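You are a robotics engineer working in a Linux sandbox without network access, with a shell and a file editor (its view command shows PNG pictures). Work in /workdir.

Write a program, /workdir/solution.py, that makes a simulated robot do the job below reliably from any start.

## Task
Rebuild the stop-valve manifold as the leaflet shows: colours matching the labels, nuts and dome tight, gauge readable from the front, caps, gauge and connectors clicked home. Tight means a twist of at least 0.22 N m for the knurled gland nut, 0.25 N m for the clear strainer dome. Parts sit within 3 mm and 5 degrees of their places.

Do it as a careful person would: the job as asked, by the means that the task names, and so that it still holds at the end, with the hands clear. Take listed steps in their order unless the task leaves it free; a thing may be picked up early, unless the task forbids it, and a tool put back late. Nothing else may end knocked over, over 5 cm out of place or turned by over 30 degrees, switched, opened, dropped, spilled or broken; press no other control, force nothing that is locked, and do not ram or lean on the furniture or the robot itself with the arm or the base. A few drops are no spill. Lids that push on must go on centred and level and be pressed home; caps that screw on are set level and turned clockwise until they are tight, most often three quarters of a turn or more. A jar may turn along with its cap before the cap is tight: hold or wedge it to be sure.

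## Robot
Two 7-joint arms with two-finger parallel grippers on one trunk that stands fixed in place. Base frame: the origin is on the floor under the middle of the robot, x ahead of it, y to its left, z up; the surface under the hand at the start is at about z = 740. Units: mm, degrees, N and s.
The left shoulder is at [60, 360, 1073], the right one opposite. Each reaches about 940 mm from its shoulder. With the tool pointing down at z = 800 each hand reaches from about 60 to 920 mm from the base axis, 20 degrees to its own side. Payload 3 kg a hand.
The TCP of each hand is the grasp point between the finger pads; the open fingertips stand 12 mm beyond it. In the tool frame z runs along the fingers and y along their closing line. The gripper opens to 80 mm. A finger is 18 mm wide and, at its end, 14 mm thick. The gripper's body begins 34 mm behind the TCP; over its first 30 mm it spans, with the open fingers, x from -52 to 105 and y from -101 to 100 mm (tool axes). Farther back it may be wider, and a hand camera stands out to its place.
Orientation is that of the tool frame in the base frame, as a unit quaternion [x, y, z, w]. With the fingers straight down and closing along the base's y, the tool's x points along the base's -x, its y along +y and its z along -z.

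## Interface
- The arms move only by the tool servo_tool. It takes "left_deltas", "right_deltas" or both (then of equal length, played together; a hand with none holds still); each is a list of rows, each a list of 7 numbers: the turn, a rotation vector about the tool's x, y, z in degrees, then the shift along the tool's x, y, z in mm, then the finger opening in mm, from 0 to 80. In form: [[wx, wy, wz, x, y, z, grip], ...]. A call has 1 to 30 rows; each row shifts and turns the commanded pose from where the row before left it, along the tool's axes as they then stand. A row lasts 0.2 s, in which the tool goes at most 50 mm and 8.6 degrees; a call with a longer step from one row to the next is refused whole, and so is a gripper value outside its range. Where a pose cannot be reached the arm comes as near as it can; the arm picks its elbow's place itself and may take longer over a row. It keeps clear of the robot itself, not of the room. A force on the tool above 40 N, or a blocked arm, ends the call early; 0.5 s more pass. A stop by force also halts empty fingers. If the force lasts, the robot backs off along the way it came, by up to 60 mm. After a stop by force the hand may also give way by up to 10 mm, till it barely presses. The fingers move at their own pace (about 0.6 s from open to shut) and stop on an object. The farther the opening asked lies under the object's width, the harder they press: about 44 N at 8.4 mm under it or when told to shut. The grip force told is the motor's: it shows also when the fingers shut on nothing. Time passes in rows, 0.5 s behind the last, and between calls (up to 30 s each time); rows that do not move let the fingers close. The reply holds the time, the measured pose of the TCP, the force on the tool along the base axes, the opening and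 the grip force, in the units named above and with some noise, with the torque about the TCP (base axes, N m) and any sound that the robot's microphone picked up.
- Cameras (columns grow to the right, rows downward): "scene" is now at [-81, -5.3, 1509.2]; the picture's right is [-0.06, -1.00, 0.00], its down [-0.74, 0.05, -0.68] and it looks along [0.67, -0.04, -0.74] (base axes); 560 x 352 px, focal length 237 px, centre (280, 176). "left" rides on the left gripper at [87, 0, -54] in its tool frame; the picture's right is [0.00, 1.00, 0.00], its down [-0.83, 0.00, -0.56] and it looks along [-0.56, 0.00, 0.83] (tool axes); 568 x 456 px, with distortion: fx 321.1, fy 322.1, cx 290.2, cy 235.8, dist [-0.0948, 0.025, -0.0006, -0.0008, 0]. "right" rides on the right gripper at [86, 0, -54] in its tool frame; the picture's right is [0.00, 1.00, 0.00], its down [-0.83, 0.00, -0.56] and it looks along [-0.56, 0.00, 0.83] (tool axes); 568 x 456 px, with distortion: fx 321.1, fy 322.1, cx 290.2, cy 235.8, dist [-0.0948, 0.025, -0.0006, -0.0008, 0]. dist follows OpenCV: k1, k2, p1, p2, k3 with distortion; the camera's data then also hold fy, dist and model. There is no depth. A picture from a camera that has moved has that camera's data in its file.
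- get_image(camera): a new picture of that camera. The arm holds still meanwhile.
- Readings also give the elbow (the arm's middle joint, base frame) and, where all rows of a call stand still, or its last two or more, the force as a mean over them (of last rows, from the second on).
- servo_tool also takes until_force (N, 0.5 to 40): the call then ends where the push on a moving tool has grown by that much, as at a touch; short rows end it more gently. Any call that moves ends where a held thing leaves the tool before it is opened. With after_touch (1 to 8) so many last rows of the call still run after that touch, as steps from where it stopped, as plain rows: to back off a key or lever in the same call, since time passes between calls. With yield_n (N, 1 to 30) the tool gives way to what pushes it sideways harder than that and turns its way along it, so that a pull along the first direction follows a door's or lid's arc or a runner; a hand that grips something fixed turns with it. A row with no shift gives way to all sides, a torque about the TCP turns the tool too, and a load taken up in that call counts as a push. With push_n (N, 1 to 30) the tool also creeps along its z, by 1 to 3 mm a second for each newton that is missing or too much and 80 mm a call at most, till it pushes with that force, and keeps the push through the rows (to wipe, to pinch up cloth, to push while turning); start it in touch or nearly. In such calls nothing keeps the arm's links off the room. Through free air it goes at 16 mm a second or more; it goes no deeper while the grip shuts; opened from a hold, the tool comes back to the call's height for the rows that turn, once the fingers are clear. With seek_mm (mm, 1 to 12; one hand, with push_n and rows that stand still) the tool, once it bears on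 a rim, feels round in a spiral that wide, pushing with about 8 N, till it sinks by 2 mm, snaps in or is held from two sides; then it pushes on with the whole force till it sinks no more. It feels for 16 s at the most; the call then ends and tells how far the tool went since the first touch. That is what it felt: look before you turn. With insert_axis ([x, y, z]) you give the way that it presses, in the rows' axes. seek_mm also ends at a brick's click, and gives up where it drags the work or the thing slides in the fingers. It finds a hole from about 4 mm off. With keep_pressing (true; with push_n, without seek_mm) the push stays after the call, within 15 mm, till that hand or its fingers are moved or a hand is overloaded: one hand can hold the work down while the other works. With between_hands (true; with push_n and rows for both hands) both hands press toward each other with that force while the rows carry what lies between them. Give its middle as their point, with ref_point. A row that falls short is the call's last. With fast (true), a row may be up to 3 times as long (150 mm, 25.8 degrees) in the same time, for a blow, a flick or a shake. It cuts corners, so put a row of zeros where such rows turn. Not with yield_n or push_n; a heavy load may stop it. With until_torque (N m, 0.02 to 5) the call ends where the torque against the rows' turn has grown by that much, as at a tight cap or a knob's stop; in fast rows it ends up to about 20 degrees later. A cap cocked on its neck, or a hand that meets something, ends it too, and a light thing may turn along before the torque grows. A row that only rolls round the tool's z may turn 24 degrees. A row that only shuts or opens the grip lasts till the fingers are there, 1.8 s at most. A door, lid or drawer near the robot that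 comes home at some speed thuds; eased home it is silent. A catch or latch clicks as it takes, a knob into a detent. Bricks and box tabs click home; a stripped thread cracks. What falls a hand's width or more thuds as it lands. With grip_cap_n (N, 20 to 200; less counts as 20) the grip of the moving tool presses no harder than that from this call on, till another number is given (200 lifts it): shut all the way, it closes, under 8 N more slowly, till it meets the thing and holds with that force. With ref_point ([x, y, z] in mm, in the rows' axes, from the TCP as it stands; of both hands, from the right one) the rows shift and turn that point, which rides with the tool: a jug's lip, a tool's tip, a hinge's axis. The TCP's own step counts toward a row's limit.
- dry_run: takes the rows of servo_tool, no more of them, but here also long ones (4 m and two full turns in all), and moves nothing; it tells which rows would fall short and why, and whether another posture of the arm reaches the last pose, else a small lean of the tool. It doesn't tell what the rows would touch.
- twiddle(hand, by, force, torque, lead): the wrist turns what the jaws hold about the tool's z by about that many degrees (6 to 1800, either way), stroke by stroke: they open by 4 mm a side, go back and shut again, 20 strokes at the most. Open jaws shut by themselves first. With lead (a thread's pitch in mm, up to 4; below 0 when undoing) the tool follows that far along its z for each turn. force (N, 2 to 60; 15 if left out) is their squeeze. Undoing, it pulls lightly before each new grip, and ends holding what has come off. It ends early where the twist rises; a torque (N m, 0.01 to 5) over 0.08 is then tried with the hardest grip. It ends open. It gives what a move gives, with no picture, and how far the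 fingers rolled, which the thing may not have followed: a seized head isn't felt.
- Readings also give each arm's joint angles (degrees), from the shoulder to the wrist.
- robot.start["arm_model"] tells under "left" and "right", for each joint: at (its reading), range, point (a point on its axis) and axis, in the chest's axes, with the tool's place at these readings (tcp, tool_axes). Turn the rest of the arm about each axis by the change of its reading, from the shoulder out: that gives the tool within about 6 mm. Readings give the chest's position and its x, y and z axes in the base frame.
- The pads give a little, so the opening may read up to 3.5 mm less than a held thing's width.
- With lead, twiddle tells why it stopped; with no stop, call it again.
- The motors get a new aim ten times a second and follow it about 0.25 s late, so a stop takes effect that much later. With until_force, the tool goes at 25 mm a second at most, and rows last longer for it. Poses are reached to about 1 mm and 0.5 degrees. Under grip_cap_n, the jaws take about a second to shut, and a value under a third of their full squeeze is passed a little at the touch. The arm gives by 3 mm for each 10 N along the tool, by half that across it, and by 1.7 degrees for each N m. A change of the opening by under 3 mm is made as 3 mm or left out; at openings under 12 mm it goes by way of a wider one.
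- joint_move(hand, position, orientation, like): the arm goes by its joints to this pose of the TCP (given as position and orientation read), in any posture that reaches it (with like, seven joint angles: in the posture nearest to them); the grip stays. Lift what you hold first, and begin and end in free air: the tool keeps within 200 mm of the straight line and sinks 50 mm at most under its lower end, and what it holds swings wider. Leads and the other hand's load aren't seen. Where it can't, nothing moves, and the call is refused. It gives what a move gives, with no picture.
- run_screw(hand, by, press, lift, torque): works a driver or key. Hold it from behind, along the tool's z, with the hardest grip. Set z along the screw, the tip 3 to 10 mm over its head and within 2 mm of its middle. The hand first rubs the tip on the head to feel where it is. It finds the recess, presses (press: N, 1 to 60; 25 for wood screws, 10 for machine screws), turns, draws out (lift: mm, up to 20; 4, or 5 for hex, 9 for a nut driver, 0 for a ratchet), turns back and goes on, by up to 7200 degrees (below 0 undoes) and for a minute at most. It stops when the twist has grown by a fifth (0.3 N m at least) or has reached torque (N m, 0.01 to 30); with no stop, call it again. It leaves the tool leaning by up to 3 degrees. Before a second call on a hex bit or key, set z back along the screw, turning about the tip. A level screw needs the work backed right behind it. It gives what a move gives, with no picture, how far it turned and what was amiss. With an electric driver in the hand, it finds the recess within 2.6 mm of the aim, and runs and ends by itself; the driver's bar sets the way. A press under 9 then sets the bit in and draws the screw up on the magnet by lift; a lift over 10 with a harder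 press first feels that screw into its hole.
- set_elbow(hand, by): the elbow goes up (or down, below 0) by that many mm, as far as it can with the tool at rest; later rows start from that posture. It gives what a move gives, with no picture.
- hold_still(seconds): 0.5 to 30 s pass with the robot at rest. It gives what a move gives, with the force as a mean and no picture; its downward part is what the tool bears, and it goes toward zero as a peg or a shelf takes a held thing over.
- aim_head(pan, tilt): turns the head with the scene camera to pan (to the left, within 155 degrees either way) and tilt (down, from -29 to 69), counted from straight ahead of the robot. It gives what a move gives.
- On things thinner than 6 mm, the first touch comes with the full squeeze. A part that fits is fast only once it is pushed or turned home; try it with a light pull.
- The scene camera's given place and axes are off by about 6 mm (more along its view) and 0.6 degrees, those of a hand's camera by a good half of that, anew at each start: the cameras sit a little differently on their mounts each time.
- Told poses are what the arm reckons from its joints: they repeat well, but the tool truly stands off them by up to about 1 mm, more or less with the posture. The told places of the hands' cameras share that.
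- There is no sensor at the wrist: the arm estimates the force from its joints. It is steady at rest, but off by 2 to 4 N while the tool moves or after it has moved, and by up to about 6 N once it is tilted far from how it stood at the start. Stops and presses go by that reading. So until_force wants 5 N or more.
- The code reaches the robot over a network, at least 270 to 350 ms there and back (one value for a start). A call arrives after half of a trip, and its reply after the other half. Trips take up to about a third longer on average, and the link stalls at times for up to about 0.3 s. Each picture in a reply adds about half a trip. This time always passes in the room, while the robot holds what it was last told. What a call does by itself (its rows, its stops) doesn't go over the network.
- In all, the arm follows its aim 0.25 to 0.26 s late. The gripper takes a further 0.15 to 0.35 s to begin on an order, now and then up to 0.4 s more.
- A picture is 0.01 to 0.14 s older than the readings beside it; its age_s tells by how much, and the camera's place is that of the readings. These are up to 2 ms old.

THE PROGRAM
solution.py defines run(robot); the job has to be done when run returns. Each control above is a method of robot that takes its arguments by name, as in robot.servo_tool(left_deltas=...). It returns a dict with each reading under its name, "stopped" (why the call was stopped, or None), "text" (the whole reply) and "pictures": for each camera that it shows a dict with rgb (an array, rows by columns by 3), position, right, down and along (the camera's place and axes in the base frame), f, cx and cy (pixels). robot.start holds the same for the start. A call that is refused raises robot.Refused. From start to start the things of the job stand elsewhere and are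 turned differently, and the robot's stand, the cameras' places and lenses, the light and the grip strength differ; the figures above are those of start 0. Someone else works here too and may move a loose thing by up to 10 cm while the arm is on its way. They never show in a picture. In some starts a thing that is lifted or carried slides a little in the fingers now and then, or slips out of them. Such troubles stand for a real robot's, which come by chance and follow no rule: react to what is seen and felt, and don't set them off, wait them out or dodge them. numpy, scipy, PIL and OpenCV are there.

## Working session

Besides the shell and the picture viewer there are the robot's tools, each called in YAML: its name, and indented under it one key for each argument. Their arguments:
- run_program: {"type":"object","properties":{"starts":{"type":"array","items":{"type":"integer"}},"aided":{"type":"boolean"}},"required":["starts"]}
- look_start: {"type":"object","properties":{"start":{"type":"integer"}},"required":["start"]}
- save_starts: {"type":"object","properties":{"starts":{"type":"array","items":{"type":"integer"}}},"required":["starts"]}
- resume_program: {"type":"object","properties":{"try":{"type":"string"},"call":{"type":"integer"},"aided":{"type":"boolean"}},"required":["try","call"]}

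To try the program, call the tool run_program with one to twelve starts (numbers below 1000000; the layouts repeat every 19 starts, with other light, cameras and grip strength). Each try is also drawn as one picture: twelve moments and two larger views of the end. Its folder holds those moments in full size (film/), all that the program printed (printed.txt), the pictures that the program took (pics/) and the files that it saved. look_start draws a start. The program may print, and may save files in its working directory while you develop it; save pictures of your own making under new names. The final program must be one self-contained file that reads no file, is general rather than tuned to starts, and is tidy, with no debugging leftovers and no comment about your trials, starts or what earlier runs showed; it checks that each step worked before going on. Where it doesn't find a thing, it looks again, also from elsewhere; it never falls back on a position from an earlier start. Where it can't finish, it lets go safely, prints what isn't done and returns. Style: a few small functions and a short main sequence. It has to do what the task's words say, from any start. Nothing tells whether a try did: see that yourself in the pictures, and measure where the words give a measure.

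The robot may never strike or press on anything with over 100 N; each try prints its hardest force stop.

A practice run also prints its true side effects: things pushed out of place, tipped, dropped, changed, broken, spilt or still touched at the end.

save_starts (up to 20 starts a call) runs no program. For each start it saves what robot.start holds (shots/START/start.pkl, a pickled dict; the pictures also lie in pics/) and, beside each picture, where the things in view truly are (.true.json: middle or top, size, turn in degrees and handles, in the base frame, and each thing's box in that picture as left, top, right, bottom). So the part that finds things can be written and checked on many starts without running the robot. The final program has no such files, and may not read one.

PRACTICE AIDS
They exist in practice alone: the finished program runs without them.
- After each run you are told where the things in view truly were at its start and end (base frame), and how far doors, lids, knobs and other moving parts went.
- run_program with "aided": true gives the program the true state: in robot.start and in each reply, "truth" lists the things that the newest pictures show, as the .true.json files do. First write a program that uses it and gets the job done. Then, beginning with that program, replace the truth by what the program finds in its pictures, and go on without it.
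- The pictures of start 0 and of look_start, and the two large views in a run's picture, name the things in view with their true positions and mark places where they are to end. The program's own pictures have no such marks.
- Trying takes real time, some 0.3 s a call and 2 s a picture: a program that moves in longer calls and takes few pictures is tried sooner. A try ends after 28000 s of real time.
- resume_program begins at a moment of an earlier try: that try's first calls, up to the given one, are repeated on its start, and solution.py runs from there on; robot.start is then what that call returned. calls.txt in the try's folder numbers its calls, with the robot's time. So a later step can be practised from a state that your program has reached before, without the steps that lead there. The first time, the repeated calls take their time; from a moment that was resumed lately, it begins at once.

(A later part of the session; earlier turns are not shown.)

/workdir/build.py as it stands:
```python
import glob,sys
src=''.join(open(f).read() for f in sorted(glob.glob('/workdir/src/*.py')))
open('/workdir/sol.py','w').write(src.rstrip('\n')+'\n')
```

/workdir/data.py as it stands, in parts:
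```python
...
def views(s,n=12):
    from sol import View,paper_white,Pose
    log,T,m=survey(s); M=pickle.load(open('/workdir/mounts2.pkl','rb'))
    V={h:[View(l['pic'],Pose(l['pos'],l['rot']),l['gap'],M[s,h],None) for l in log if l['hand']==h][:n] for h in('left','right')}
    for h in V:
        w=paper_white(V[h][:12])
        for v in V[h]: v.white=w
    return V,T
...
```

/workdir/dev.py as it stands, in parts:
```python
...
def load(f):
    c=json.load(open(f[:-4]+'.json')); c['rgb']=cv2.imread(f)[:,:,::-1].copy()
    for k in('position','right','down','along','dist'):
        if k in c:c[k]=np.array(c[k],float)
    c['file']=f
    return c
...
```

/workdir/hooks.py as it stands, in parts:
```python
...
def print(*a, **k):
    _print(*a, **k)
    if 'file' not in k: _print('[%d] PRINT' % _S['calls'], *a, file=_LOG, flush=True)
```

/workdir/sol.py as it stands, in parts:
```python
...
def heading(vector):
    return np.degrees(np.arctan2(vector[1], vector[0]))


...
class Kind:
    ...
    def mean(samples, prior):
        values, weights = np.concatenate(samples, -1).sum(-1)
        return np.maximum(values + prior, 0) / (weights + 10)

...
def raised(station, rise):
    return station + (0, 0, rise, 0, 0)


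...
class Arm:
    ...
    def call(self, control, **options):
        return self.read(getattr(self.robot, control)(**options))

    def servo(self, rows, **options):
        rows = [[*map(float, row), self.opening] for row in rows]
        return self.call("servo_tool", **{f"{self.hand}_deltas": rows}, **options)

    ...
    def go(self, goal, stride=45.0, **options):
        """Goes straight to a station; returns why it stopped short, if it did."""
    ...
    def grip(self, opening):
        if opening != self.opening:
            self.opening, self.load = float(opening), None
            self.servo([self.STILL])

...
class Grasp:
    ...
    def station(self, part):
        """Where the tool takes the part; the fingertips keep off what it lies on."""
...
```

```bash
cd /workdir && cut -c1-200 runs/016_start7/log.txt | tail -n +231 | grep -v "  seen #" | head -30; echo ======; cut -c1-200 runs/016_start13/log.txt | grep -v "  seen #\|inhand\|  held" | head -130
```

```text
[749]   held [ 0.8 -0.1 44.9] [-0.3  0.2] gap 10.6
[751]     servo_tool {} [593.9  38.4 897.9] F [ 1.5 -1.9  0.9] gap 10.6 heard: thud
[755]   inhand #252 [ 0.8  0.  -1.3] 2.8 r 0.27/0.28 #253 [ 0.6  0.  -1.3] 2.3 r 0.23/0.28
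[755]   port [592.7  40.3 739. ] vs survey [-0.4  1.9 -0.1]
[758]     servo_tool {'until_force': 6} [592.8  40.1 818.6] F [-0.4 -0.8  3.7] gap 10.6 stopped in row 8 (left hand): TOUCH
[758]   sink 6 short 10.7 side [-0.4 -0.3] yaw -0 tilt 0.2
[759]     servo_tool {'until_force': 28} [594.1  40.3 806.1] F [0.2 0.4 2.6] gap 10.6 heard: snap | stopped in row 18 (left hand): TOUCH
[759]   sink 28 short 8.2 side [ 0.9 -0.1] yaw -0 tilt 0.7
[762]   INSPECT #254 connector rise 1.0 rate 0.63 clicked True err [-0.3  1.3 -1.4]
[762] PLAN connector (-58, -66) [738.4   3.5 747.4] lean 0 left yaw -30 tilt -5 h 41 
[771] PRINT connector: the left arm stopped: out of reach; looking for it again
[773] SEARCH connector [740.3   4.7 770.3]
[788] PRINT not done: connector the left arm stopped: out of reach
[788] PLAN connector (-58, -132) [740.5 -46.4 747.4] lean 0 right yaw 150 tilt 0 h 41 
[797] PRINT connector: it is not where it was seen; looking for it again
[798] SEARCH connector [742.2 -44.9 771.1]
[809] FOUND [742.3 -45.4 771.4] lean 0 err [  3.3 -49.4   0.4] #268
[809]    truth [([593.0, 39.0, 789.0], 1), ([739.0, 4.0, 771.0], 0)]
[809] PLAN connector (-58, -132) [742.3 -45.4 746.8] lean 0 right yaw 150 tilt 0 h 41 
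[816] PRINT connector: it is not where it was seen; looking for it again
[817] SEARCH connector [742.5 -45.2 771.3]
[828] FOUND [739.2   3.8 771.8] lean 0 err [ 0.2 -0.2  0.8] #276
[828]    truth [([593.0, 39.0, 789.0], 1), ([739.0, 4.0, 771.0], 0)]
[828] PLAN connector (-58, -132) [739.2   3.8 747.2] lean 0 right yaw 150 tilt 0 h 41 
[836]   held [ 0.5 -0.2 43.9] [-0.4  0.3] gap 10.9
[842]   inhand #280 [ 1.  -0.  -1.4] 2.6 r 0.16/0.18 #281 [ 1.3  0.  -1.7] 2.6 r 0.16/0.20
[842]   port [592.  -93.4 740.3] vs survey [-1.2  0.3  1.2]
[845]     servo_tool {'until_force': 6} [591.9 -93.  815. ] F [ 1.2 -0.2 -2.3] gap 10.9 stopped in row 8 (right hand): TOUCH
[845]   sink 6 short 6.8 side [-0.   0.1] yaw 45 tilt 0.1
[846]     servo_tool {'until_force': 28} [592.4 -92.5 806.9] F [-6.7 -1.3 26.2] gap 10.9 heard: snap
======
[55] SURVEY 19 [650.6 -62.1 738.6]
[55] PLAN red cartridge (0, 0) [462.7 112.6 739.3] lean 0 right yaw 45 tilt 0 h 48 
[69]   port [650.9 -62.3 739.7] vs survey [ 0.3 -0.2  1.1]
[72]     servo_tool {'until_force': 6} [652.  -61.6 835.6] F [0.4 0.2 0.2] gap 8.8 stopped in row 16 (right hand): TOUCH
[72]   sink 6 short 0.2 side [0.5 0.1] yaw 30 tilt -0.3
[75]   INSPECT #29 red cartridge rise -1.0 rate 0.46 clicked False err [-0.1 -0.3 -0.5]
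[75] PLAN blue cartridge (0, -66) [627.6 165.  739.4] lean 0 right yaw 45 tilt 0 h 48 
[88]   port [ 651.2 -128.2  739.6] vs survey [ 0.6 -0.1  1. ]
[91]     servo_tool {'until_force': 6} [ 651.4 -127.4  835. ] F [ 1.4 -1.   2. ] gap 8.8 stopped in row 15 (right hand): TOUCH
[91]   sink 6 short -0.3 side [0.3 0.7] yaw 15 tilt -0.4
[94]   INSPECT #35 blue cartridge rise -1.0 rate 0.41 clicked False err [ 0.2 -0.2 -0.6]
[94] PLAN green cartridge (0, -132) [798.6 -79.6 739.3] lean 0 right yaw 0 tilt 0 h 48 
[108]   port [ 650.6 -194.1  740.3] vs survey [ 0.  -0.   1.8]
[111]     servo_tool {'until_force': 6} [ 651.  -194.1  837.1] F [1.  0.  0.4] gap 8.8 stopped in row 16 (right hand): TOUCH
[111]   sink 6 short -0.4 side [-0.1 -0. ] yaw 15 tilt -0.2
[114]   INSPECT #41 green cartridge rise -0.5 rate 0.45 clicked False err [-0.4 -0.1  0.1]
[114] PLAN gland nut (0, 0) [471.4 161.7 738.6] lean 0 right yaw 45 tilt 0 h 16 
[127]   port [651.3 -62.1 739.4] vs survey [0.7 0.  0.8]
[130]     servo_tool {'until_force': 6} [651.4 -61.4 816.9] F [ 0.2 -0.2  0.2] gap 37.2 stopped in row 24 (right hand): TOUCH
[130]   sink 6 short 5.2 side [-0.9  0.1] yaw 30 tilt -0.3
[131]     twiddle {'hand': 'right', 'by': 1440, 'force': 15, 'torque': 0.35, 'lead': 2} [650.4 -62.3 812.2] F [ 0.8 -1.3 -0.9] gap 57.2 fingers rolled: 1030.0
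[132]     twiddle {'hand': 'right', 'by': 1440, 'force': 15, 'torque': 0.35, 'lead': 2} [651.  -61.8 812.4] F [ 0.4 -0.5 -1.7] gap 57.2 fingers rolled: 64.0 | stopped: the twist at the wrist rose to t
[135]   INSPECT #47 gland nut rise -0.5 rate 0.56 clicked False err [ 0.3 -0.1 -1.2]
[135] PLAN gland nut (0, -66) [581.7 166.9 739.1] lean 0 right yaw 90 tilt 0 h 16 
[149]   port [ 651.3 -128.1  739.8] vs survey [ 0.6 -0.   1.3]
[152]     servo_tool {'until_force': 6} [ 651.3 -127.7  818.6] F [ 0.6 -0.3 -0.5] gap 37.3 stopped in row 26 (right hand): TOUCH
[152]   sink 6 short 4.6 side [-0.3 -0.2] yaw 60 tilt 0.0
[153]     twiddle {'hand': 'right', 'by': 1440, 'force': 15, 'torque': 0.35, 'lead': 2} [ 651.  -127.7  813.7] F [ 0.7 -1.1 -0.4] gap 57.5 fingers rolled: 1070.0
[154]     twiddle {'hand': 'right', 'by': 1440, 'force': 15, 'torque': 0.35, 'lead': 2} [ 648.3 -129.3  816.8] F [ 1.1 -0.6 -0.3] gap 57.5 fingers rolled: 594.0 | stopped: the twist at the wrist rose 
[157]   INSPECT #53 gland nut rise 10.0 rate 0.14 clicked False err [ 2.3  0.9 -0.8]
[157] PLAN gland nut (0, -132) [680.8 164.3 739.5] lean 0 left yaw -75 tilt 0 h 16 stage [390. 150. 740.]
[169]     servo_tool {'until_force': 5} [391.3 149.7 758.6] F [ 0.5 -1.3 -0.7] gap 37.4 stopped in row 12 (left hand): TOUCH
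[169]   sink 5 short -0.3 side [ 1.2 -0.3] yaw -30 tilt -0.2
[171] PLAN gland nut (0, -132) [391.3 149.8 739.7] lean 0 right yaw 60 tilt 0 h 16 
[185]   port [ 648.2 -194.9  740. ] vs survey [-2.5 -0.8  1.4]
[188]     servo_tool {'until_force': 6} [ 647.4 -195.2  827.3] F [-0.6 -0.6  1.4] gap 37.4 stopped in row 21 (right hand): TOUCH
[188]   sink 6 short 13.8 side [-0.  -0.2] yaw 15 tilt -0.7
[189]     servo_tool {'push_n': 10, 'seek_mm': 4} [ 646.2 -194.7  817.8] F [ 1.3 -0.1 -0.7] gap 37.4 the right tool went since the first touch: [-1.0, 0.2, -9.2] | stopped in row 5 (right hand): it sa
[190]     twiddle {'hand': 'right', 'by': 1440, 'force': 15, 'torque': 0.35, 'lead': 2} [ 647.4 -193.6  813.2] F [ 0.7 -1.  -2.2] gap 57.1 fingers rolled: 1030.0
[191]     twiddle {'hand': 'right', 'by': 1440, 'force': 15, 'torque': 0.35, 'lead': 2} [ 648.  -194.2  813.9] F [ 0.6  0.1 -1.3] gap 57.1 fingers rolled: 112.0 | stopped: the twist at the wrist rose 
[194]   INSPECT #62 gland nut rise -2.5 rate 0.54 clicked False err [ 1.2  0.1 -0.6]
[194] PLAN handwheel (0, 0) [430.9 -72.3 738.8] lean 0 right yaw 30 tilt 0 h 11 
[199] PRINT handwheel: it is not where it was seen; looking for it again
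[200] SEARCH handwheel [431.3 -71.8 743.9]
[211] FOUND [434.7   9.2 744.7] lean 0 err [-0.3  0.2 -1.3] #69
[211]    truth [([515.0, -305.0, 746.0], 0), ([435.0, 9.0, 746.0], 0), ([406.0, -149.0, 746.0], 0)]
[211] PLAN handwheel (0, 0) [434.7   9.2 739.4] lean 0 right yaw 45 tilt 0 h 11 
[224]   port [649.3 -62.4 739.2] vs survey [-1.3 -0.3  0.6]
[227]     servo_tool {'until_force': 6} [649.8 -61.6 844.6] F [-1.2 -1.  -1.3] gap 42.8 stopped in row 8 (right hand): TOUCH
[227]   sink 6 short 11.7 side [-0.2  0.2] yaw 38 tilt -0.2
[228]     servo_tool {'push_n': 10, 'seek_mm': 4} [649.8 -61.7 834.2] F [ 0.8 -0.5 -0.6] gap 42.8 the right tool went since the first touch: [-0.2, 0.1, -10.0] | stopped in row 5 (right hand): it sank
[231]   INSPECT #75 handwheel rise 2.0 rate 0.56 clicked False err [-0.7 -0.4 -1.5]
[231] PLAN handwheel (0, -66) [ 514.7 -305.2  739.8] lean 0 right yaw 0 tilt 0 h 11 
[244]   port [ 648.2 -128.9  739.6] vs survey [-2.4 -0.8  1. ]
[247]     servo_tool {'until_force': 6} [ 649.1 -127.7  833.5] F [0.7 0.5 0.2] gap 43.2 stopped in row 16 (right hand): TOUCH
[247]   sink 6 short 0.2 side [0.2 0.5] yaw 44 tilt -0.1
[250]   INSPECT #81 handwheel rise 1.5 rate 0.53 clicked False err [ 0.2  0.1 -1.1]
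[250] PLAN handwheel (0, -132) [ 405.4 -149.8  739.6] lean 0 right yaw 30 tilt 0 h 11 
[263]   port [ 647.6 -194.4  739.6] vs survey [-3.  -0.3  1. ]
[266]     servo_tool {'until_force': 6} [ 647.9 -194.   844.9] F [ 0.8 -0.5 -0.9] gap 42.6 stopped in row 9 (right hand): TOUCH
[266]   sink 6 short 11.4 side [ 0.  -0.1] yaw 59 tilt -0.0
[267]     servo_tool {'push_n': 10, 'seek_mm': 4} [ 647.3 -193.6  834.1] F [0.1 0.3 0.9] gap 42.6 the right tool went since the first touch: [-0.5, 0.3, -10.4] | stopped in row 5 (right hand): it sank
[270]   INSPECT #87 handwheel rise 0.5 rate 0.57 clicked False err [ 0.6 -0.4 -1.1]
[270] PLAN red cap (0, 0) [ 527.3 -182.8  739.5] lean 0 right yaw 0 tilt 0 h 11 
[283]   port [649.1 -62.3 739.7] vs survey [-1.5 -0.2  1.2]
[286]     servo_tool {'until_force': 6} [649.3 -61.8 852.2] F [ 1.8 -0.8 -1.1] gap 18.2 stopped in row 5 (right hand): TOUCH
[286]   sink 6 short 5.1 side [-0.2  0.3] yaw 30 tilt 0.0
[287]     servo_tool {'until_force': 16} [649.2 -62.  851.8] F [ 0.5  0.6 -1.1] gap 18.2 stopped in row 6 (right hand): TOUCH
[287]   sink 16 short 14.7 side [-0.3  0.1] yaw 30 tilt -0.3
[290]   INSPECT #93 red cap rise -2.0 rate 0.59 clicked False err [ 0.1  0.7 -0.8]
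[290] PLAN blue cap (0, -66) [491.8 -69.6 739.1] lean 0 right yaw 30 tilt 0 h 11 
[304]   port [ 648.4 -128.6  739.4] vs survey [-2.2 -0.4  0.9]
[307]     servo_tool {'until_force': 6} [ 649.  -128.3  851.6] F [ 0.6  0.3 -1.6] gap 17.6 stopped in row 6 (right hand): TOUCH
[307]   sink 6 short 4.4 side [-0.2  0. ] yaw 15 tilt -0.2
[308]     servo_tool {'until_force': 16} [ 648.8 -128.   846.1] F [ 0.   0.2 -2.8] gap 17.6 heard: snap | stopped in row 10 (right hand): TOUCH
[308]   sink 16 short 8.9 side [-0.4  0.3] yaw 14 tilt 0.0
[311]   INSPECT #99 blue cap rise -2.0 rate 0.67 clicked True err [-0.6 -0.6  0.9]
[311] PLAN green cap (0, -132) [ 483.6 -127.5  739.3] lean 0 right yaw 30 tilt 0 h 11 
[325]   port [ 647.7 -194.1  739. ] vs survey [-2.9  0.   0.5]
[328]     servo_tool {'until_force': 6} [ 647.5 -194.6  852.8] F [0.3 0.1 0.1] gap 17.6 stopped in row 5 (right hand): TOUCH
[328]   sink 6 short 5.5 side [-0.2 -0.5] yaw 15 tilt 0.1
[329]     servo_tool {'until_force': 16} [ 647.5 -194.2  847.7] F [ 0.  -0.9  3.4] gap 17.6 stopped in row 10 (right hand): TOUCH
[329]   sink 16 short 10.4 side [-0.2 -0.1] yaw 15 tilt 0.3
[333]   INSPECT #105 green cap rise -1.5 rate 0.61 clicked False err [ 0.7  0.9 -1.5]
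[333] PLAN sealing ring (0, 130) [ 720.9 -336.5  740. ] lean 0 right yaw 30 tilt 0 h 11 stage [450. -30. 740.]
[346]     servo_tool {'until_force': 5} [465.9 -45.4 752.8] F [ 1.2 -1.1  0.3] gap 7.3 stopped in row 13 (right hand): TOUCH
[346]   sink 5 short -1.4 side [-0.4  0.6] yaw 45 tilt 0.2
[348] PLAN sealing ring (0, 130) [449.6 -29.3 738.7] lean 0 left yaw -45 tilt 0 h 11 stage [430. -30. 740.]
[361]     servo_tool {'until_force': 5} [445.6 -13.5 754.3] F [ 1.3 -0.7 -0.2] gap 7.0 stopped in row 13 (left hand): TOUCH
[361]   sink 5 short -0.5 side [-0.4  0.4] yaw -45 tilt 0.4
[363] PLAN sealing ring (0, 130) [429.6 -29.6 739.5] lean 0 left yaw -45 tilt 0 h 11 stage [430. -30. 740.]
[374]     servo_tool {'until_force': 5} [446.6 -14.5 754.1] F [ 0.7 -0.5 -0.8] gap 7.0 stopped in row 13 (left hand): TOUCH
[374]   sink 5 short -0.4 side [ 0.3 -0.4] yaw -45 tilt -0.4
[376] PLAN sealing ring (0, 130) [430.3 -30.4 739.6] lean 0 left yaw -45 tilt 0 h 11 stage [430. -30. 740.]
[387]     servo_tool {'until_force': 5} [445.9 -13.8 753.3] F [ 0.6 -0.5  0.5] gap 7.2 stopped in row 13 (left hand): TOUCH
[387]   sink 5 short -0.3 side [ 0.3 -0.3] yaw -45 tilt 0.6
[389] PLAN sealing ring (0, 130) [430.3 -30.4 739.7] lean 1 left yaw -45 tilt 0 h 11 stage [430. -30. 740.]
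[400]     servo_tool {'until_force': 5} [445.7 -14.6 753.8] F [ 1.6 -1.3 -0.3] gap 7.2 stopped in row 13 (left hand): TOUCH
[400]   sink 5 short -0.2 side [-0.1 -0.9] yaw -45 tilt -0.4
[402] PLAN sealing ring (0, 130) [429.9 -31.  740. ] lean 0 left yaw -45 tilt 0 h 11 stage [430. -30. 740.]
[413]     servo_tool {'until_force': 5} [447.1 -14.9 753.6] F [ 0.1 -0.8 -0.4] gap 7.2 stopped in row 12 (left hand): TOUCH
[413]   sink 5 short -0.2 side [ 0.6 -0.6] yaw -45 tilt -0.0
[415] PRINT not done: sealing ring
[415] PLAN strainer (0, 130) [642.5 222.9 739.3] lean 0 left yaw -45 tilt 0 h 45 
[429]   port [651.   67.5 740. ] vs survey [ 0.4 -0.4  1.5]
[432]     servo_tool {'until_force': 6} [651.9  66.8 830.9] F [ 1.2 -0.9  1.1] gap 25.4 stopped in row 16 (left hand): TOUCH
[432]   sink 6 short -1.8 side [ 0.4 -0.2] yaw -30 tilt -0.0
[435]   INSPECT #129 strainer rise 0.5 rate 0.63 clicked False err [-0.   0.5 -0.6]
[435] PLAN dome (0, 130) [833.4 195.1 737.8] lean 0 left yaw 0 tilt 0 h 40 
[448]   port [650.4  67.3 740.2] vs survey [-0.2 -0.6  1.6]
[451]     servo_tool {'until_force': 6} [651.1  67.1 839.7] F [ 1.7 -1.5  0.8] gap 46.4 stopped in row 26 (left hand): TOUCH
[451]   sink 6 short 3.5 side [ 0.3 -0.2] yaw -30 tilt 0.5
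[452]     twiddle {'hand': 'left', 'by': 1440, 'force': 15, 'torque': 0.4, 'lead': 2} [650.5  67.5 834.1] F [ 1.9  0.3 -0.1] gap 70.6 fingers rolled: 1062.0 | stopped: the twist at the wrist rose to t
[455]   INSPECT #135 dome rise -2.5 rate 0.34 clicked False err [ 0.4 -0.7  0.4]
[455] PLAN gauge (0, 63) [ 747.9 -217.2  745.9] lean 0 right yaw 105 tilt 5 h 42 
[470]   port [649.1   0.7 739.7] vs survey [-1.5 -0.2  1.1]
[473]     servo_tool {'until_force': 6} [649.7   1.5 817.4] F [ 1.1  0.3 -1. ] gap 38.6 stopped in row 12 (right hand): TOUCH
[473]   sink 6 short 0.3 side [0.6 0.5] yaw 104 tilt 5.0
[474]     servo_tool {'until_force': 28} [649.1   1.9 816. ] F [-5.1 -3.5 23. ] gap 38.6 heard: snap
[475]     servo_tool {'until_force': 28} [649.    2.  812.5] F [-3.2 -1.8  1.3] gap 38.7 stopped in row 8 (right hand): the force on the tool passed its limit at 40 N (the readings are from after the 
[475]   sink 28 short 5.4 side [-0.1  1. ] yaw 104 tilt 5.2
[478]   INSPECT #141 gauge rise 0.5 rate 0.45 clicked True err [-0.9 -0.3  0.9]
[478] PLAN connector (-58, 0) [747.5 -52.3 746.2] lean 0 right yaw 60 tilt 0 h 41 
[481] PRINT connector: the right arm stopped: out of reach; looking for it again
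[484] SEARCH connector [747.5 -52.3 770.8]
[492] PRINT not done: connector the right arm stopped: out of reach
[492] PLAN connector (-58, -66) [ 747.3 -102.4  746.4] lean 0 right yaw 135 tilt 5 h 41 
[499] PRINT connector: it is not where it was seen; looking for it again
[500] SEARCH connector [ 748.1 -102.   771.3]
[510] PRINT not done: connector the right arm stopped: out of reach
```

```bash
cd /workdir && ls runs/016_start7 runs/016_start7/film; sed -n 128,140p runs/016_start7/calls.txt | cut -c1-300; python3 -c "
import json;print(json.dumps(json.load(open('start0/pics/000_scene.json')))[:600])"
```

```text
runs/016_start7:
calls.txt
film
film.png
log.txt
pics
printed.txt
solution.py
views.pkl

runs/016_start7/film:
00_0s.png
01_37s.png
02_85s.png
03_126s.png
04_187s.png
05_507s.png
06_759s.png
07_1331s.png
08_1625s.png
09_1897s.png
10_2335s.png
11_2601s.png
128 237.7 s get_image
129 240.1 s servo_tool
130 241.9 s servo_tool
131 248.0 s servo_tool
132 316.1 s twiddle
133 383.9 s twiddle
134 446.0 s twiddle
135 506.8 s twiddle
136 508.5 s servo_tool
137 510.4 s servo_tool
138 512.5 s servo_tool
139 514.1 s servo_tool
140 514.8 s get_image
{"position": [-81.0, -5.3, 1509.2], "right": [-0.0632, -0.998, 0.0], "down": [-0.7359, 0.0466, -0.6755], "along": [0.6741, -0.0427, -0.7374], "f": 236.9, "cx": 280.0, "cy": 176.0, "age_s": 0.041}
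```

```bash
cd /workdir && cat > exp.sh <<'X'
#!/bin/bash
# exp.sh file.py : solution.py = sol.py + experiment
cd /workdir; python3 build.py; cat sol.py exphead.py $1 > solution.py; python3 -m py_compile solution.py && echo built
X
chmod +x exp.sh
cat > exphead.py <<'X'

np.set_printoptions(precision=2, suppress=True, linewidth=200)
import re as _re, time as _time
class R:
    def __init__(s, r): s._r = r; s.start = r.start; s.Refused = r.Refused; s.quiet = False
    def __getattr__(s, name):
        def f(**k):
            t = _time.time(); r = getattr(s._r, name)(**k); s.last = r
            h = k.get('hand') or k.get('camera') or ('left' if 'left_deltas' in k else 'right')
            if name != 'get_image' and not s.quiet:
                extra = [l for l in r['text'].split('\n') if any(w in l for w in ('heard', 'stopped', 'rolled', 'first touch', 'seek', 'felt'))]
                rot = Rotation.from_quat(r[h + '_orientation']).as_matrix()
                print('%.0fs/%.0f' % (r['clock'], _time.time() - t), name[:5], {a: b for a, b in k.items() if 'deltas' not in a and a not in ('hand', 'insert_axis')}, np.array(r[h + '_position']), 'yaw %.0f' % (heading(rot[:, 1]) - 90), 'F', np.array(r[h + '_force']), 'Tz', r[h + '_ft_torque'][2], 'gap', r[h + '_finger_gap'], r[h + '_grip_force'], ' | '.join(extra).replace('the force on the tool changed by as much as was asked', 'TOUCH')[:130])
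            return r
        return f
    def truth(s, hand, *words):
        r = s.get_image(camera=hand)
        print('   truth', [(t['name'][-12:], list(map(float, t['centre'])), t.get('tilt'), t.get('turn')) for t in r.get('truth', []) if any(w in t['name'] for w in words)])
X
cat > e1.py <<'X'
def run(robot):
    robot = R(robot); arm = Arm(robot, 'left'); arm.opening = 0.0
    home = arm.station.copy()
    robot.truth('left', 'nut', 'manif')
    print([k for k in robot.last['truth'][0]], [t['name'] for t in robot.last['truth']])
    z = 813.0
    for i in range(7):
        arm.grip(47)
        st = np.r_[home[:2], z, 50, 0]
        arm.servo([[0, 0, (arm.station[3] - 50) / -12 * -1 * -1 * -1 * -1, 0, 0, 0]] * 0 + [[0, 0, (arm.station[3] - 50) / 12, 0, 0, 0]] * 12)
        arm.go(st)
        arm.opening = 0.0
        arm.servo([arm.STILL], grip_cap_n=20)
        stop = arm.servo([[0, 0, 15, 0, 0, 1.6 * 15 / 360]] * 18, until_torque=0.2)
        z = max(809.5, z - 1.2)
        if stop:
            robot.hold_still(seconds=0.5) if False else None
            arm.servo([arm.STILL] * 2)
            break
    robot.truth('left', 'nut', 'manif')
    arm.grip(47)
    arm.go(raised(arm.station, 60))
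    robot.truth('left', 'nut', 'manif')
X
./exp.sh e1.py
```

```text
built
```

resume_program:
  try: "016_start7"
  call: 131
  aided: true

```text
start 7: the program ran to its end; ended at 304 s after 26 calls; force stops 0; side effects: none; picture: runs/017_start7/film.png
truly, at the start (base frame, mm): red valve cartridge middle [802.0, 32.0, 767.0], turned -143.0 degrees; black handwheel middle [583.0, -192.0, 746.0], turned 0.0 degrees; blue valve cartridge middle [425.0, 294.0, 767.0], turned -147.0 degrees; black handwheel middle [454.0, 79.0, 746.0], turned 97.0 degrees; green valve cartridge middle [359.0, 155.0, 767.0], turned 46.0 degrees; black handwheel middle [674.0, -230.0, 746.0], turned -82.0 degrees; orange sealing ring middle [799.0, -190.0, 744.0], turned 1.0 degrees; gauze strainer middle [397.0, 211.0, 768.0], turned -140.0 degrees; knurled gland nut middle [483.0, 171.0, 747.0], turned -99.0 degrees; red index cap middle [507.0, 11.0, 747.0], turned -69.0 degrees; white hose connector middle [737.0, 54.0, 771.0], turned -88.0 degrees; knurled gland nut middle [549.0, 300.0, 747.0], turned 18.0 degrees; blue index cap middle [522.0, -75.0, 747.0], turned 54.0 degrees; white hose connector middle [739.0, 4.0, 771.0], turned -88.0 degrees; knurled gland nut middle [729.0, 272.0, 747.0], turned -86.0 degrees; green index cap middle [522.0, 52.0, 747.0], turned -105.0 degrees
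truly, at the end (base frame, mm): red valve cartridge middle [651.0, 38.0, 813.0], turned -157.0 degrees; black handwheel middle [583.0, -192.0, 746.0], turned 0.0 degrees; blue valve cartridge middle [651.0, -28.0, 813.0], turned -161.0 degrees; black handwheel middle [454.0, 79.0, 746.0], turned 97.0 degrees; green valve cartridge middle [651.0, -94.0, 813.0], turned 20.0 degrees; black handwheel middle [674.0, -230.0, 746.0], turned -82.0 degrees; orange sealing ring middle [799.0, -190.0, 744.0], turned 1.0 degrees; gauze strainer middle [397.0, 211.0, 768.0], turned -140.0 degrees; knurled gland nut middle [651.0, 38.0, 804.0], turned 154.0 degrees; white hose connector middle [737.0, 54.0, 771.0], turned -88.0 degrees; knurled gland nut middle [549.0, 300.0, 747.0], turned 18.0 degrees; white hose connector middle [739.0, 4.0, 771.0], turned -88.0 degrees; knurled gland nut middle [729.0, 272.0, 747.0], turned -86.0 degrees; green index cap middle [522.0, 52.0, 747.0], turned -105.0 degrees; white hose connector middle [741.0, -46.0, 771.0], turned -88.0 degrees; clear strainer dome middle [797.0, 290.0, 767.0], turned -80.0 degrees
50.1  39.  817.9] yaw -30 F [ 0.3 -0.9  0.9] Tz 0.49 gap 47.3 0.0 
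253s/1 servo {} [650.9  39.5 818.6] yaw 50 F [-0.1 -0.8 -0.2] Tz 0.3 gap 47.3 0.2 
254s/1 servo {} [649.3  38.2 812.3] yaw 50 F [ 0.2 -1.3  1.6] Tz 0.51 gap 47.3 0.1 
256s/1 servo {'grip_cap_n': 20} [649.8  37.8 812.6] yaw 50 F [ 1.2 -4.2  0.8] Tz 0.46 gap 37.2 17.7 
261s/4 servo {'until_torque': 0.2} [651.7  37.3 811.9] yaw -220 F [ 4.7 -3.7  1.8] Tz 0.14 gap 37.0 20.5 
263s/1 servo {} [651.7  37.3 811.9] yaw -220 F [-0.4 -0.6  0.3] Tz 0.17 gap 47.0 0.0 
266s/1 servo {} [649.5  38.2 810.3] yaw 51 F [ 0.4 -0.4  0.8] Tz 0.35 gap 47.0 0.0 
268s/0 servo {} [649.7  39.6 812.1] yaw 50 F [ 0.6 -0.2 -0.7] Tz 0.1 gap 47.0 0.0 
270s/1 servo {'grip_cap_n': 20} [650.6  38.5 812.1] yaw 50 F [ 4.5 -4.2 -1.5] Tz 0.26 gap 37.0 16.9 
275s/4 servo {'until_torque': 0.2} [650.8  38.  811.6] yaw -221 F [ 3.8 -2.6  3. ] Tz 0.26 gap 37.0 17.0 
276s/1 servo {} [650.7  38.  811.6] yaw -221 F [ 0.5 -1.1 -0.1] Tz 0.24 gap 47.0 0.1 
280s/1 servo {} [650.4  38.8 810.1] yaw 51 F [ 1.6 -2.1  0.2] Tz 0.2 gap 47.0 0.0 
281s/0 servo {} [650.4  38.9 811. ] yaw 50 F [ 0.6 -0.4 -0.5] Tz 0.24 gap 47.0 0.1 
283s/1 servo {'grip_cap_n': 20} [650.6  38.4 811. ] yaw 50 F [ 4.9 -3.4 -0.7] Tz 0.24 gap 37.2 17.8 
289s/6 servo {'until_torque': 0.2} [651.2  37.8 810.5] yaw -220 F [ 6.5 -5.1  3.9] Tz 0.13 gap 37.2 17.7 
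291s/2 servo {} [651.2  37.9 810.4] yaw -220 F [ 0.4 -0.5  0.8] Tz 0.19 gap 47.0 0.0 
294s/1 servo {} [649.9  39.4 808.6] yaw 51 F [ 0.1 -0.1 -0.4] Tz 0.24 gap 47.0 0.0 
296s/0 servo {} [649.7  39.3 809.3] yaw 50 F [ 0.6 -0.6 -0.2] Tz 0.16 gap 47.0 0.0 
297s/1 servo {'grip_cap_n': 20} [650.6  38.5 809.5] yaw 50 F [ 5.1 -1.7  0.1] Tz 0.03 gap 37.2 17.2 
299s/2 servo {'until_torque': 0.2} [650.4  38.6 809.5] yaw 30 F [ 2.7 -2.5  1.2] Tz 0.19 gap 37.2 17.6 stopped in row 3 (left hand): the torque grew by the amount asked; the commanded pose is now the measured one
300s/1 servo {} [650.4  38.6 809.5] yaw 30 F [ 2.9 -3.5  1. ] Tz 0.15 gap 37.2 17.6 
   truth [('ed gland nut', [651.0, 38.0, 804.0], 0, None), ('ed gland nut', [549.0, 300.0, 747.0], 0, None), ('ed gland nut', [729.0, 272.0, 747.0], 0, None)]
302s/1 servo {} [650.4  38.6 809.4] yaw 30 F [ 0.9 -1.5  1.1] Tz 0.17 gap 47.3 0.1 
304s/0 servo {} [650.   38.5 869.4] yaw 30 F [ 1.1 -1.2  0.1] Tz 0.04 gap 47.3 0.0 
   truth [('ed gland nut', [651.0, 38.0, 804.0], 0, None), ('ed gland nut', [549.0, 300.0, 747.0], 0, None), ('ed gland nut', [729.0, 272.0, 747.0], 0, None)]
```

```bash
cd /workdir && head -c 1200 runs/017_start7/printed.txt; python3 - <<'X'
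import pickle
L=pickle.load(open('/workdir/runs/016_start13/views.pkl','rb'))
print(L['views'][47]['truth'][:3]); print(sorted({t['name'] for v in L['views'] for t in v['truth']}))
X
```

```text
   truth [('ed gland nut', [651.0, 38.0, 807.0], 0, None), ('ed gland nut', [549.0, 300.0, 747.0], 0, None), ('ed gland nut', [729.0, 272.0, 747.0], 0, None)]
['name', 'centre', 'size', 'yaw', 'tilt', 'foot_top_z'] ['red valve cartridge', 'black handwheel', 'blue valve cartridge', 'black handwheel', 'green valve cartridge', 'black handwheel', 'orange sealing ring', 'gauze strainer', 'knurled gland nut', 'white hose connector', 'knurled gland nut', 'blue index cap', 'white hose connector', 'knurled gland nut', 'white hose connector', 'clear strainer dome']
250s/1 servo {} [650.1  39.  817.9] yaw -30 F [ 0.3 -0.9  0.9] Tz 0.49 gap 47.3 0.0 
253s/1 servo {} [650.9  39.5 818.6] yaw 50 F [-0.1 -0.8 -0.2] Tz 0.3 gap 47.3 0.2 
254s/1 servo {} [649.3  38.2 812.3] yaw 50 F [ 0.2 -1.3  1.6] Tz 0.51 gap 47.3 0.1 
256s/1 servo {'grip_cap_n': 20} [649.8  37.8 812.6] yaw 50 F [ 1.2 -4.2  0.8] Tz 0.46 gap 37.2 17.7 
261s/4 servo {'until_torque': 0.2} [651.7  37.3 811.9] yaw -220 F [ 4.7 -3.7  1.8] Tz 0.14 gap 37.0 20.5 
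263s/1 servo {} [651.7  37.3 811.9] yaw -220 F [-0.4 -0.6  0.3] Tz 0.17 gap 47.0 0.0 
266s/1 servo {} [649.5  38.2 810.3] yaw 51 F [ 0.4 -0.4  0.8] Tz 0.35 gap 47.0 0.0 
268s/0 se[{'name': 'red valve cartridge', 'centre': [651.0, -62.0, 813.0], 'size': [20.0, 20.0, 54.0], 'yaw': 167.0, 'tilt': 0, 'foot_top_z': [786.0, 840.0]}, {'name': 'black handwheel', 'centre': [515.0, -305.0, 746.0], 'size': [44.0, 44.0, 12.0], 'yaw': -134.0, 'tilt': 0, 'foot_top_z': [740.0, 752.0]}, {'name': 'blue valve cartridge', 'centre': [651.0, -128.0, 813.0], 'size': [20.0, 20.0, 54.0], 'yaw': -28.0, 'tilt': 0, 'foot_top_z': [786.0, 840.0]}]
['basil marker', 'basil seedling', 'black handwheel', 'blue index cap', 'blue valve cartridge', 'brass manifold', 'brass thumb nut', 'chives marker', 'chives seedling', 'clear strainer dome', 'coffee mill box', 'crank arm', 'drilled block', 'gauze strainer', 'green index cap', 'green valve cartridge', 'grounds drawer', 'knurled gland nut', 'manifold leaflet', 'orange sealing ring', 'parsley marker', 'pressure gauge', 'red index cap', 'red valve cartridge', 'slotted plant pot', 'white hose connector', 'wooden hopper cover']
```

```bash
cd /workdir && sed -i "s/t.get('tilt'), t.get('turn'))/t.get('tilt'), t.get('yaw'))/" exphead.py && cat > e2.py <<'X'
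def run(robot):
    robot = R(robot); arm = Arm(robot, 'left'); arm.opening = 0.0
    home = arm.station.copy()
    def tr():
        r = robot.get_image(camera='left')
        print('   truth', [(t['name'][-8:], list(map(float, t['centre'])), t.get('tilt'), t.get('yaw')) for t in r.get('truth', []) if t['name'].split()[-1] in ('nut', 'manifold', 'cartridge') and abs(t['centre'][0] - 651) < 40])
    tr()
    robot.quiet = True
    arm.grip(47)
    for z, by, tq in ((812, 560, 0.35), (810.5, 560, .35), (809.5, 560, .35), (809.5, 200, .35), (809.5, 200, .5), (809.5, 200, .7), (809.5, 200, 1.0), (809.5, 200, 1.4)):
        robot.quiet = True
        arm.opening = 50.0
        arm.go(np.r_[home[:2], z, -30, 0])
        robot.quiet = False
        arm.call('twiddle', hand='left', by=by, force=15, torque=tq, lead=1.6)
        tr()
    print(robot.last['text'])
X
./exp.sh e2.py
```

```text
built
```

resume_program:
  try: "016_start7"
  call: 131
  aided: true

```text
start 7: the program ran to its end; ended at 475 s after 26 calls; force stops 0; side effects: none; picture: runs/018_start7/film.png
truly, at the start (base frame, mm): red valve cartridge middle [802.0, 32.0, 767.0], turned -143.0 degrees; black handwheel middle [583.0, -192.0, 746.0], turned 0.0 degrees; blue valve cartridge middle [425.0, 294.0, 767.0], turned -147.0 degrees; black handwheel middle [454.0, 79.0, 746.0], turned 97.0 degrees; green valve cartridge middle [359.0, 155.0, 767.0], turned 46.0 degrees; black handwheel middle [674.0, -230.0, 746.0], turned -82.0 degrees; orange sealing ring middle [799.0, -190.0, 744.0], turned 1.0 degrees; gauze strainer middle [397.0, 211.0, 768.0], turned -140.0 degrees; knurled gland nut middle [483.0, 171.0, 747.0], turned -99.0 degrees; red index cap middle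 [507.0, 11.0, 747.0], turned -69.0 degrees; white hose connector middle [737.0, 54.0, 771.0], turned -88.0 degrees; knurled gland nut middle [549.0, 300.0, 747.0], turned 18.0 degrees; blue index cap middle [522.0, -75.0, 747.0], turned 54.0 degrees; white hose connector middle [739.0, 4.0, 771.0], turned -88.0 degrees; knurled gland nut middle [729.0, 272.0, 747.0], turned -86.0 degrees; green index cap middle [522.0, 52.0, 747.0], turned -105.0 degrees
truly, at the end (base frame, mm): red valve cartridge middle [649.0, 40.0, 813.0], turned -158.0 degrees; black handwheel middle [583.0, -192.0, 746.0], turned 0.0 degrees; blue valve cartridge middle [648.0, -26.0, 813.0], turned -162.0 degrees; black handwheel middle [454.0, 79.0, 746.0], turned 97.0 degrees; green valve cartridge middle [648.0, -92.0, 813.0], turned 20.0 degrees; black handwheel middle [674.0, -230.0, 746.0], turned -82.0 degrees; orange sealing ring middle [799.0, -190.0, 744.0], turned 1.0 degrees; gauze strainer middle [397.0, 211.0, 768.0], turned -140.0 degrees; knurled gland nut middle [649.0, 40.0, 803.0], turned -125.0 degrees; white hose connector middle [737.0, 54.0, 771.0], turned -88.0 degrees; knurled gland nut middle [549.0, 300.0, 747.0], turned 18.0 degrees; white hose connector middle [739.0, 4.0, 771.0], turned -88.0 degrees; knurled gland nut middle [729.0, 272.0, 747.0], turned -86.0 degrees; green index cap middle [522.0, 52.0, 747.0], turned -105.0 degrees; white hose connector middle [741.0, -46.0, 771.0], turned -88.0 degrees; clear strainer dome middle [797.0, 290.0, 767.0], turned -80.0 degrees
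ad': 1.6} [649.9  39.2 810.5] yaw -231 F [-0.3 -1.   0.2] Tz 0.06 gap 57.7 0.0 fingers rolled: 560.0
   truth [('artridge', [651.0, 38.0, 813.0], 0, -157.0), ('artridge', [651.0, -28.0, 813.0], 0, -162.0), ('artridge', [651.0, -94.0, 813.0], 0, 20.0), ('land nut', [651.0, 38.0, 803.0], 0, -114.0)]
363s/16 twidd {'by': 560, 'force': 15, 'torque': 0.35, 'lead': 1.6} [650.5  39.2 812. ] yaw -89 F [ 0.7 -0.7  0.2] Tz 0.23 gap 57.1 0.1 fingers rolled: 223.0 | stopped: the twist at the wrist rose to the torque asked for
   truth [('artridge', [650.0, 38.0, 813.0], 0, -158.0), ('artridge', [650.0, -28.0, 813.0], 0, -162.0), ('artridge', [650.0, -93.0, 813.0], 0, 20.0), ('land nut', [651.0, 38.0, 803.0], 0, -123.0)]
385s/10 twidd {'by': 200, 'force': 15, 'torque': 0.35, 'lead': 1.6} [650.1  39.9 810.8] yaw -229 F [ 0.7 -0.7 -0.2] Tz 0.1 gap 57.4 0.0 fingers rolled: 200.0
   truth [('artridge', [650.0, 38.0, 813.0], 0, -158.0), ('artridge', [650.0, -27.0, 813.0], 0, -162.0), ('artridge', [649.0, -93.0, 813.0], 0, 20.0), ('land nut', [650.0, 39.0, 803.0], 0, -124.0)]
404s/8 twidd {'by': 200, 'force': 15, 'torque': 0.5, 'lead': 1.6} [651.1  38.1 811.6] yaw -230 F [-0.7 -0.2  0.1] Tz 0.3 gap 57.4 0.1 fingers rolled: 200.0
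   truth [('artridge', [650.0, 39.0, 813.0], 0, -158.0), ('artridge', [650.0, -27.0, 813.0], 0, -162.0), ('artridge', [649.0, -93.0, 813.0], 0, 20.0), ('land nut', [650.0, 39.0, 803.0], 0, -124.0)]
421s/6 twidd {'by': 200, 'force': 15, 'torque': 0.7, 'lead': 1.6} [652.4  38.1 811.4] yaw -230 F [ 0.8 -2.  -0.1] Tz 0.18 gap 57.4 0.1 fingers rolled: 200.0
   truth [('artridge', [650.0, 39.0, 813.0], 0, -158.0), ('artridge', [649.0, -27.0, 813.0], 0, -162.0), ('artridge', [649.0, -92.0, 813.0], 0, 20.0), ('land nut', [650.0, 39.0, 803.0], 0, -124.0)]
438s/6 twidd {'by': 200, 'force': 15, 'torque': 1.0, 'lead': 1.6} [649.9  40.5 811. ] yaw -230 F [ 1.1  0.  -0.5] Tz 0.34 gap 57.4 0.0 fingers rolled: 200.0
   truth [('artridge', [649.0, 39.0, 813.0], 0, -158.0), ('artridge', [649.0, -26.0, 813.0], 0, -162.0), ('artridge', [648.0, -92.0, 813.0], 0, 20.0), ('land nut', [649.0, 39.0, 803.0], 0, -125.0)]
475s/16 twidd {'by': 200, 'force': 15, 'torque': 1.4, 'lead': 1.6} [647.2  40.5 811.6] yaw -241 F [ 0.7 -0.7 -0.3] Tz 0.03 gap 57.4 0.0 fingers rolled: 200.0
   truth [('artridge', [649.0, 40.0, 813.0], 0, -158.0), ('artridge', [648.0, -26.0, 813.0], 0, -162.0), ('artridge', [648.0, -92.0, 813.0], 0, 20.0), ('land nut', [649.0, 40.0, 803.0], 0, -125.0)]
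taken
```

```bash
cd /workdir && head -c 1100 runs/018_start7/printed.txt; grep -n twiddle runs/018_start7/calls.txt
```

```text
   truth [('artridge', [651.0, 38.0, 813.0], 0, -157.0), ('artridge', [651.0, -28.0, 813.0], 0, -162.0), ('artridge', [651.0, -94.0, 813.0], 0, 20.0), ('land nut', [651.0, 38.0, 807.0], 0, -99.0)]
285s/17 twidd {'by': 560, 'force': 15, 'torque': 0.35, 'lead': 1.6} [650.6  38.6 811. ] yaw -231 F [-0.1 -1.3 -0.1] Tz 0.27 gap 57.7 0.1 fingers rolled: 560.0
   truth [('artridge', [651.0, 38.0, 813.0], 0, -157.0), ('artridge', [651.0, -28.0, 813.0], 0, -162.0), ('artridge', [651.0, -94.0, 813.0], 0, 20.0), ('land nut', [651.0, 38.0, 805.0], 0, 60.0)]
326s/20 twidd {'by': 560, 'force': 15, 'torque': 0.35, 'lead': 1.6} [649.9  39.2 810.5] yaw -231 F [-0.3 -1.   0.2] Tz 0.06 gap 57.7 0.0 fingers rolled: 560.0
   truth [('artridge', [651.0, 38.0, 813.0], 0, -157.0), ('artridge', [651.0, -28.0, 813.0], 0, -162.0), ('artridge', [651.0, -94.0, 813.0], 0, 20.0), ('land nut', [651.0, 38.0, 803.0], 0, -114.0)]
363s/16 twidd {'by': 560, 'force': 15, 'torque': 0.35, 'lead': 1.6} [650.5  39.2 812. ] yaw -89 F [ 0.7 -0.7  0.2] Tz 0.23 gap 57.1 0.1 fingers rolled: 223.0 | stopped: the twist at the wrist135:135 285.3 s twiddle
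138:138 325.8 s twiddle
141:141 362.7 s twiddle
144:144 384.7 s twiddle
147:147 404.5 s twiddle
150:150 421.3 s twiddle
153:153 437.6 s twiddle
156:156 474.7 s twiddle
```

```bash
cd /workdir && cat > e3.py <<'X'
def run(robot):
    robot = R(robot); arm = Arm(robot, 'left'); arm.opening = 50.0
    def tr():
        r = robot.get_image(camera='left')
        print('   truth', [(t['name'][-3:], *map(int, t['centre']), t.get('yaw')) for t in r.get('truth', []) if t['name'].split()[-1] in ('nut', 'manifold', 'cartridge') and abs(t['centre'][0] - 651) < 40])
    def tz():
        return np.mean([robot.hold_still(seconds=0.5)['left_ft_torque'][2] for _ in range(4)])
    robot.quiet = True
    tr()
    for cap in (20, 20, 25, 30, 40, 60, 200):
        arm.opening = 50.0
        arm.go(np.r_[650.5, 39, 810, -30, 0])
        arm.servo([[0, 0, 3, 0, 0, 0]] * 2)
        base = tz()
        arm.opening = 0.0
        arm.servo([arm.STILL] * 2, grip_cap_n=cap)
        arm.servo([[0, 0, 3, 0, 0, 0]] * 8)
        r = robot.last
        print(cap, 'grip', r['left_grip_force'], 'base %.2f loaded %.2f' % (base, tz()), 'yaw %.1f' % arm.station[3], r['left_force'], [l for l in r['text'].split('\n') if 'heard' in l])
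        arm.grip(50)
        print('   open %.2f' % tz(), end='')
        tr()
X
./exp.sh e3.py
```

```text
built
```

resume_program:
  try: "018_start7"
  call: 139
  aided: true

```text
start 7: the program ran to its end; ended at 516 s after 127 calls; force stops 0; side effects: none; picture: runs/019_start7/film.png
truly, at the start (base frame, mm): red valve cartridge middle [802.0, 32.0, 767.0], turned -143.0 degrees; black handwheel middle [583.0, -192.0, 746.0], turned 0.0 degrees; blue valve cartridge middle [425.0, 294.0, 767.0], turned -147.0 degrees; black handwheel middle [454.0, 79.0, 746.0], turned 97.0 degrees; green valve cartridge middle [359.0, 155.0, 767.0], turned 46.0 degrees; black handwheel middle [674.0, -230.0, 746.0], turned -82.0 degrees; orange sealing ring middle [799.0, -190.0, 744.0], turned 1.0 degrees; gauze strainer middle [397.0, 211.0, 768.0], turned -140.0 degrees; knurled gland nut middle [483.0, 171.0, 747.0], turned -99.0 degrees; red index cap middle [507.0, 11.0, 747.0], turned -69.0 degrees; white hose connector middle [737.0, 54.0, 771.0], turned -88.0 degrees; knurled gland nut middle [549.0, 300.0, 747.0], turned 18.0 degrees; blue index cap middle [522.0, -75.0, 747.0], turned 54.0 degrees; white hose connector middle [739.0, 4.0, 771.0], turned -88.0 degrees; knurled gland nut middle [729.0, 272.0, 747.0], turned -86.0 degrees; green index cap middle [522.0, 52.0, 747.0], turned -105.0 degrees
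truly, at the end (base frame, mm): red valve cartridge middle [651.0, 38.0, 813.0], turned -158.0 degrees; black handwheel middle [583.0, -192.0, 746.0], turned 0.0 degrees; blue valve cartridge middle [651.0, -28.0, 813.0], turned -162.0 degrees; black handwheel middle [454.0, 79.0, 746.0], turned 97.0 degrees; green valve cartridge middle [651.0, -94.0, 813.0], turned 20.0 degrees; black handwheel middle [674.0, -230.0, 746.0], turned -82.0 degrees; orange sealing ring middle [799.0, -190.0, 744.0], turned 1.0 degrees; gauze strainer middle [397.0, 211.0, 768.0], turned -140.0 degrees; knurled gland nut middle [651.0, 38.0, 803.0], turned -118.0 degrees; white hose connector middle [737.0, 54.0, 771.0], turned -88.0 degrees; knurled gland nut middle [549.0, 300.0, 747.0], turned 18.0 degrees; blue index cap middle [522.0, -75.0, 747.0], turned 54.0 degrees; white hose connector middle [739.0, 4.0, 771.0], turned -88.0 degrees; knurled gland nut middle [729.0, 272.0, 747.0], turned -86.0 degrees; green index cap middle [522.0, 52.0, 747.0], turned -105.0 degrees; white hose connector middle [741.0, -46.0, 771.0], turned -88.0 degrees
   truth [('dge', 651, 38, 813, -157.0), ('dge', 651, -28, 813, -162.0), ('dge', 651, -94, 813, 20.0), ('nut', 651, 38, 803, -114.0)]
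20 grip 18.3 base 0.11 loaded 0.29 yaw -59.6 [0.1, -1.1, 0.5] []
   open 0.17   truth [('dge', 651, 38, 813, -157.0), ('dge', 651, -28, 813, -162.0), ('dge', 651, -94, 813, 20.0), ('nut', 651, 38, 803, -114.0)]
20 grip 18.4 base 0.16 loaded 0.42 yaw -60.0 [1.6, 0.1, -0.2] []
   open 0.19   truth [('dge', 651, 38, 813, -157.0), ('dge', 651, -28, 813, -162.0), ('dge', 651, -94, 813, 20.0), ('nut', 651, 38, 803, -115.0)]
25 grip 18.4 base 0.27 loaded 0.24 yaw -59.6 [0.2, -1.5, -0.1] []
   open 0.11   truth [('dge', 651, 38, 813, -157.0), ('dge', 651, -28, 813, -162.0), ('dge', 651, -94, 813, 20.0), ('nut', 651, 38, 803, -115.0)]
30 grip 27.9 base 0.09 loaded 0.21 yaw -59.7 [-0.9, -0.9, 0.1] []
   open 0.12   truth [('dge', 651, 38, 813, -158.0), ('dge', 651, -28, 813, -162.0), ('dge', 651, -94, 813, 20.0), ('nut', 651, 38, 803, -116.0)]
40 grip 35.1 base 0.23 loaded 0.06 yaw -60.0 [-0.4, -1.0, 0.1] []
   open 0.20   truth [('dge', 651, 38, 813, -158.0), ('dge', 651, -28, 813, -162.0), ('dge', 651, -94, 813, 20.0), ('nut', 651, 38, 803, -118.0)]
60 grip 34.9 base 0.24 loaded 0.28 yaw -59.8 [3.0, 1.8, 0.4] []
   open 0.17   truth [('dge', 651, 38, 813, -158.0), ('dge', 651, -28, 813, -162.0), ('dge', 651, -94, 813, 20.0), ('nut', 651, 38, 803, -118.0)]
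200 grip 35.6 base 0.04 loaded 0.29 yaw -59.8 [0.5, -1.8, -0.1] []
   open 0.32   truth [('dge', 651, 38, 813, -158.0), ('dge', 651, -28, 813, -162.0), ('dge', 651, -94, 813, 20.0), ('nut', 651, 38, 803, -118.0)]
```

```bash
cd /workdir && cat > e4.py <<'X'
def run(robot):
    robot = R(robot); arm = Arm(robot, 'left'); arm.opening = 50.0
    def tr():
        r = robot.get_image(camera='left')
        print('   ', [(t['name'][-3:], *map(int, t['centre'][:2]), t.get('yaw')) for t in r.get('truth', []) if t['name'].split()[-1] in ('nut', 'manifold', 'cartridge') and abs(t['centre'][0] - 651) < 40])
    robot.quiet = True
    tr()
    for step, n, z in ((3, 30, 810), (8, 12, 810), (16, 8, 810), (24, 8, 810), (24, 8, 808), (24, 8, 814)):
        arm.opening = 50.0
        arm.go(np.r_[650.5, 39, z, -10, 0])
        arm.opening = 0.0
        arm.servo([arm.STILL] * 2, grip_cap_n=200)
        arm.servo([[0, 0, step, 0, 0, 0]] * n)
        r = robot.last
        print(step, n, z, 'grip', r['left_grip_force'], r['left_force'], [l for l in r['text'].split('\n') if 'heard' in l], end='')
        arm.grip(50)
        tr()
    for opening in (50.0, 0.0):
        for step in (3, 10):
            o = []
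            for tq in (0.1, 0.15, 0.2, 0.3, 0.4, 0.5, 0.7):
                arm.opening = 50.0
                arm.go(np.r_[650.5, 39, 810, -10, 0])
                arm.opening = opening
                arm.servo([arm.STILL] * 2)
                s = arm.servo([[0, 0, step, 0, 0, 0]] * 10, until_torque=tq)
                o.append('%.2f:%s' % (tq, '%.0f' % (-10 - arm.station[3]) if s else '-'))
            print(opening, step, *o)
    arm.grip(50)
    tr()
X
./exp.sh e4.py
```

```text
built
```

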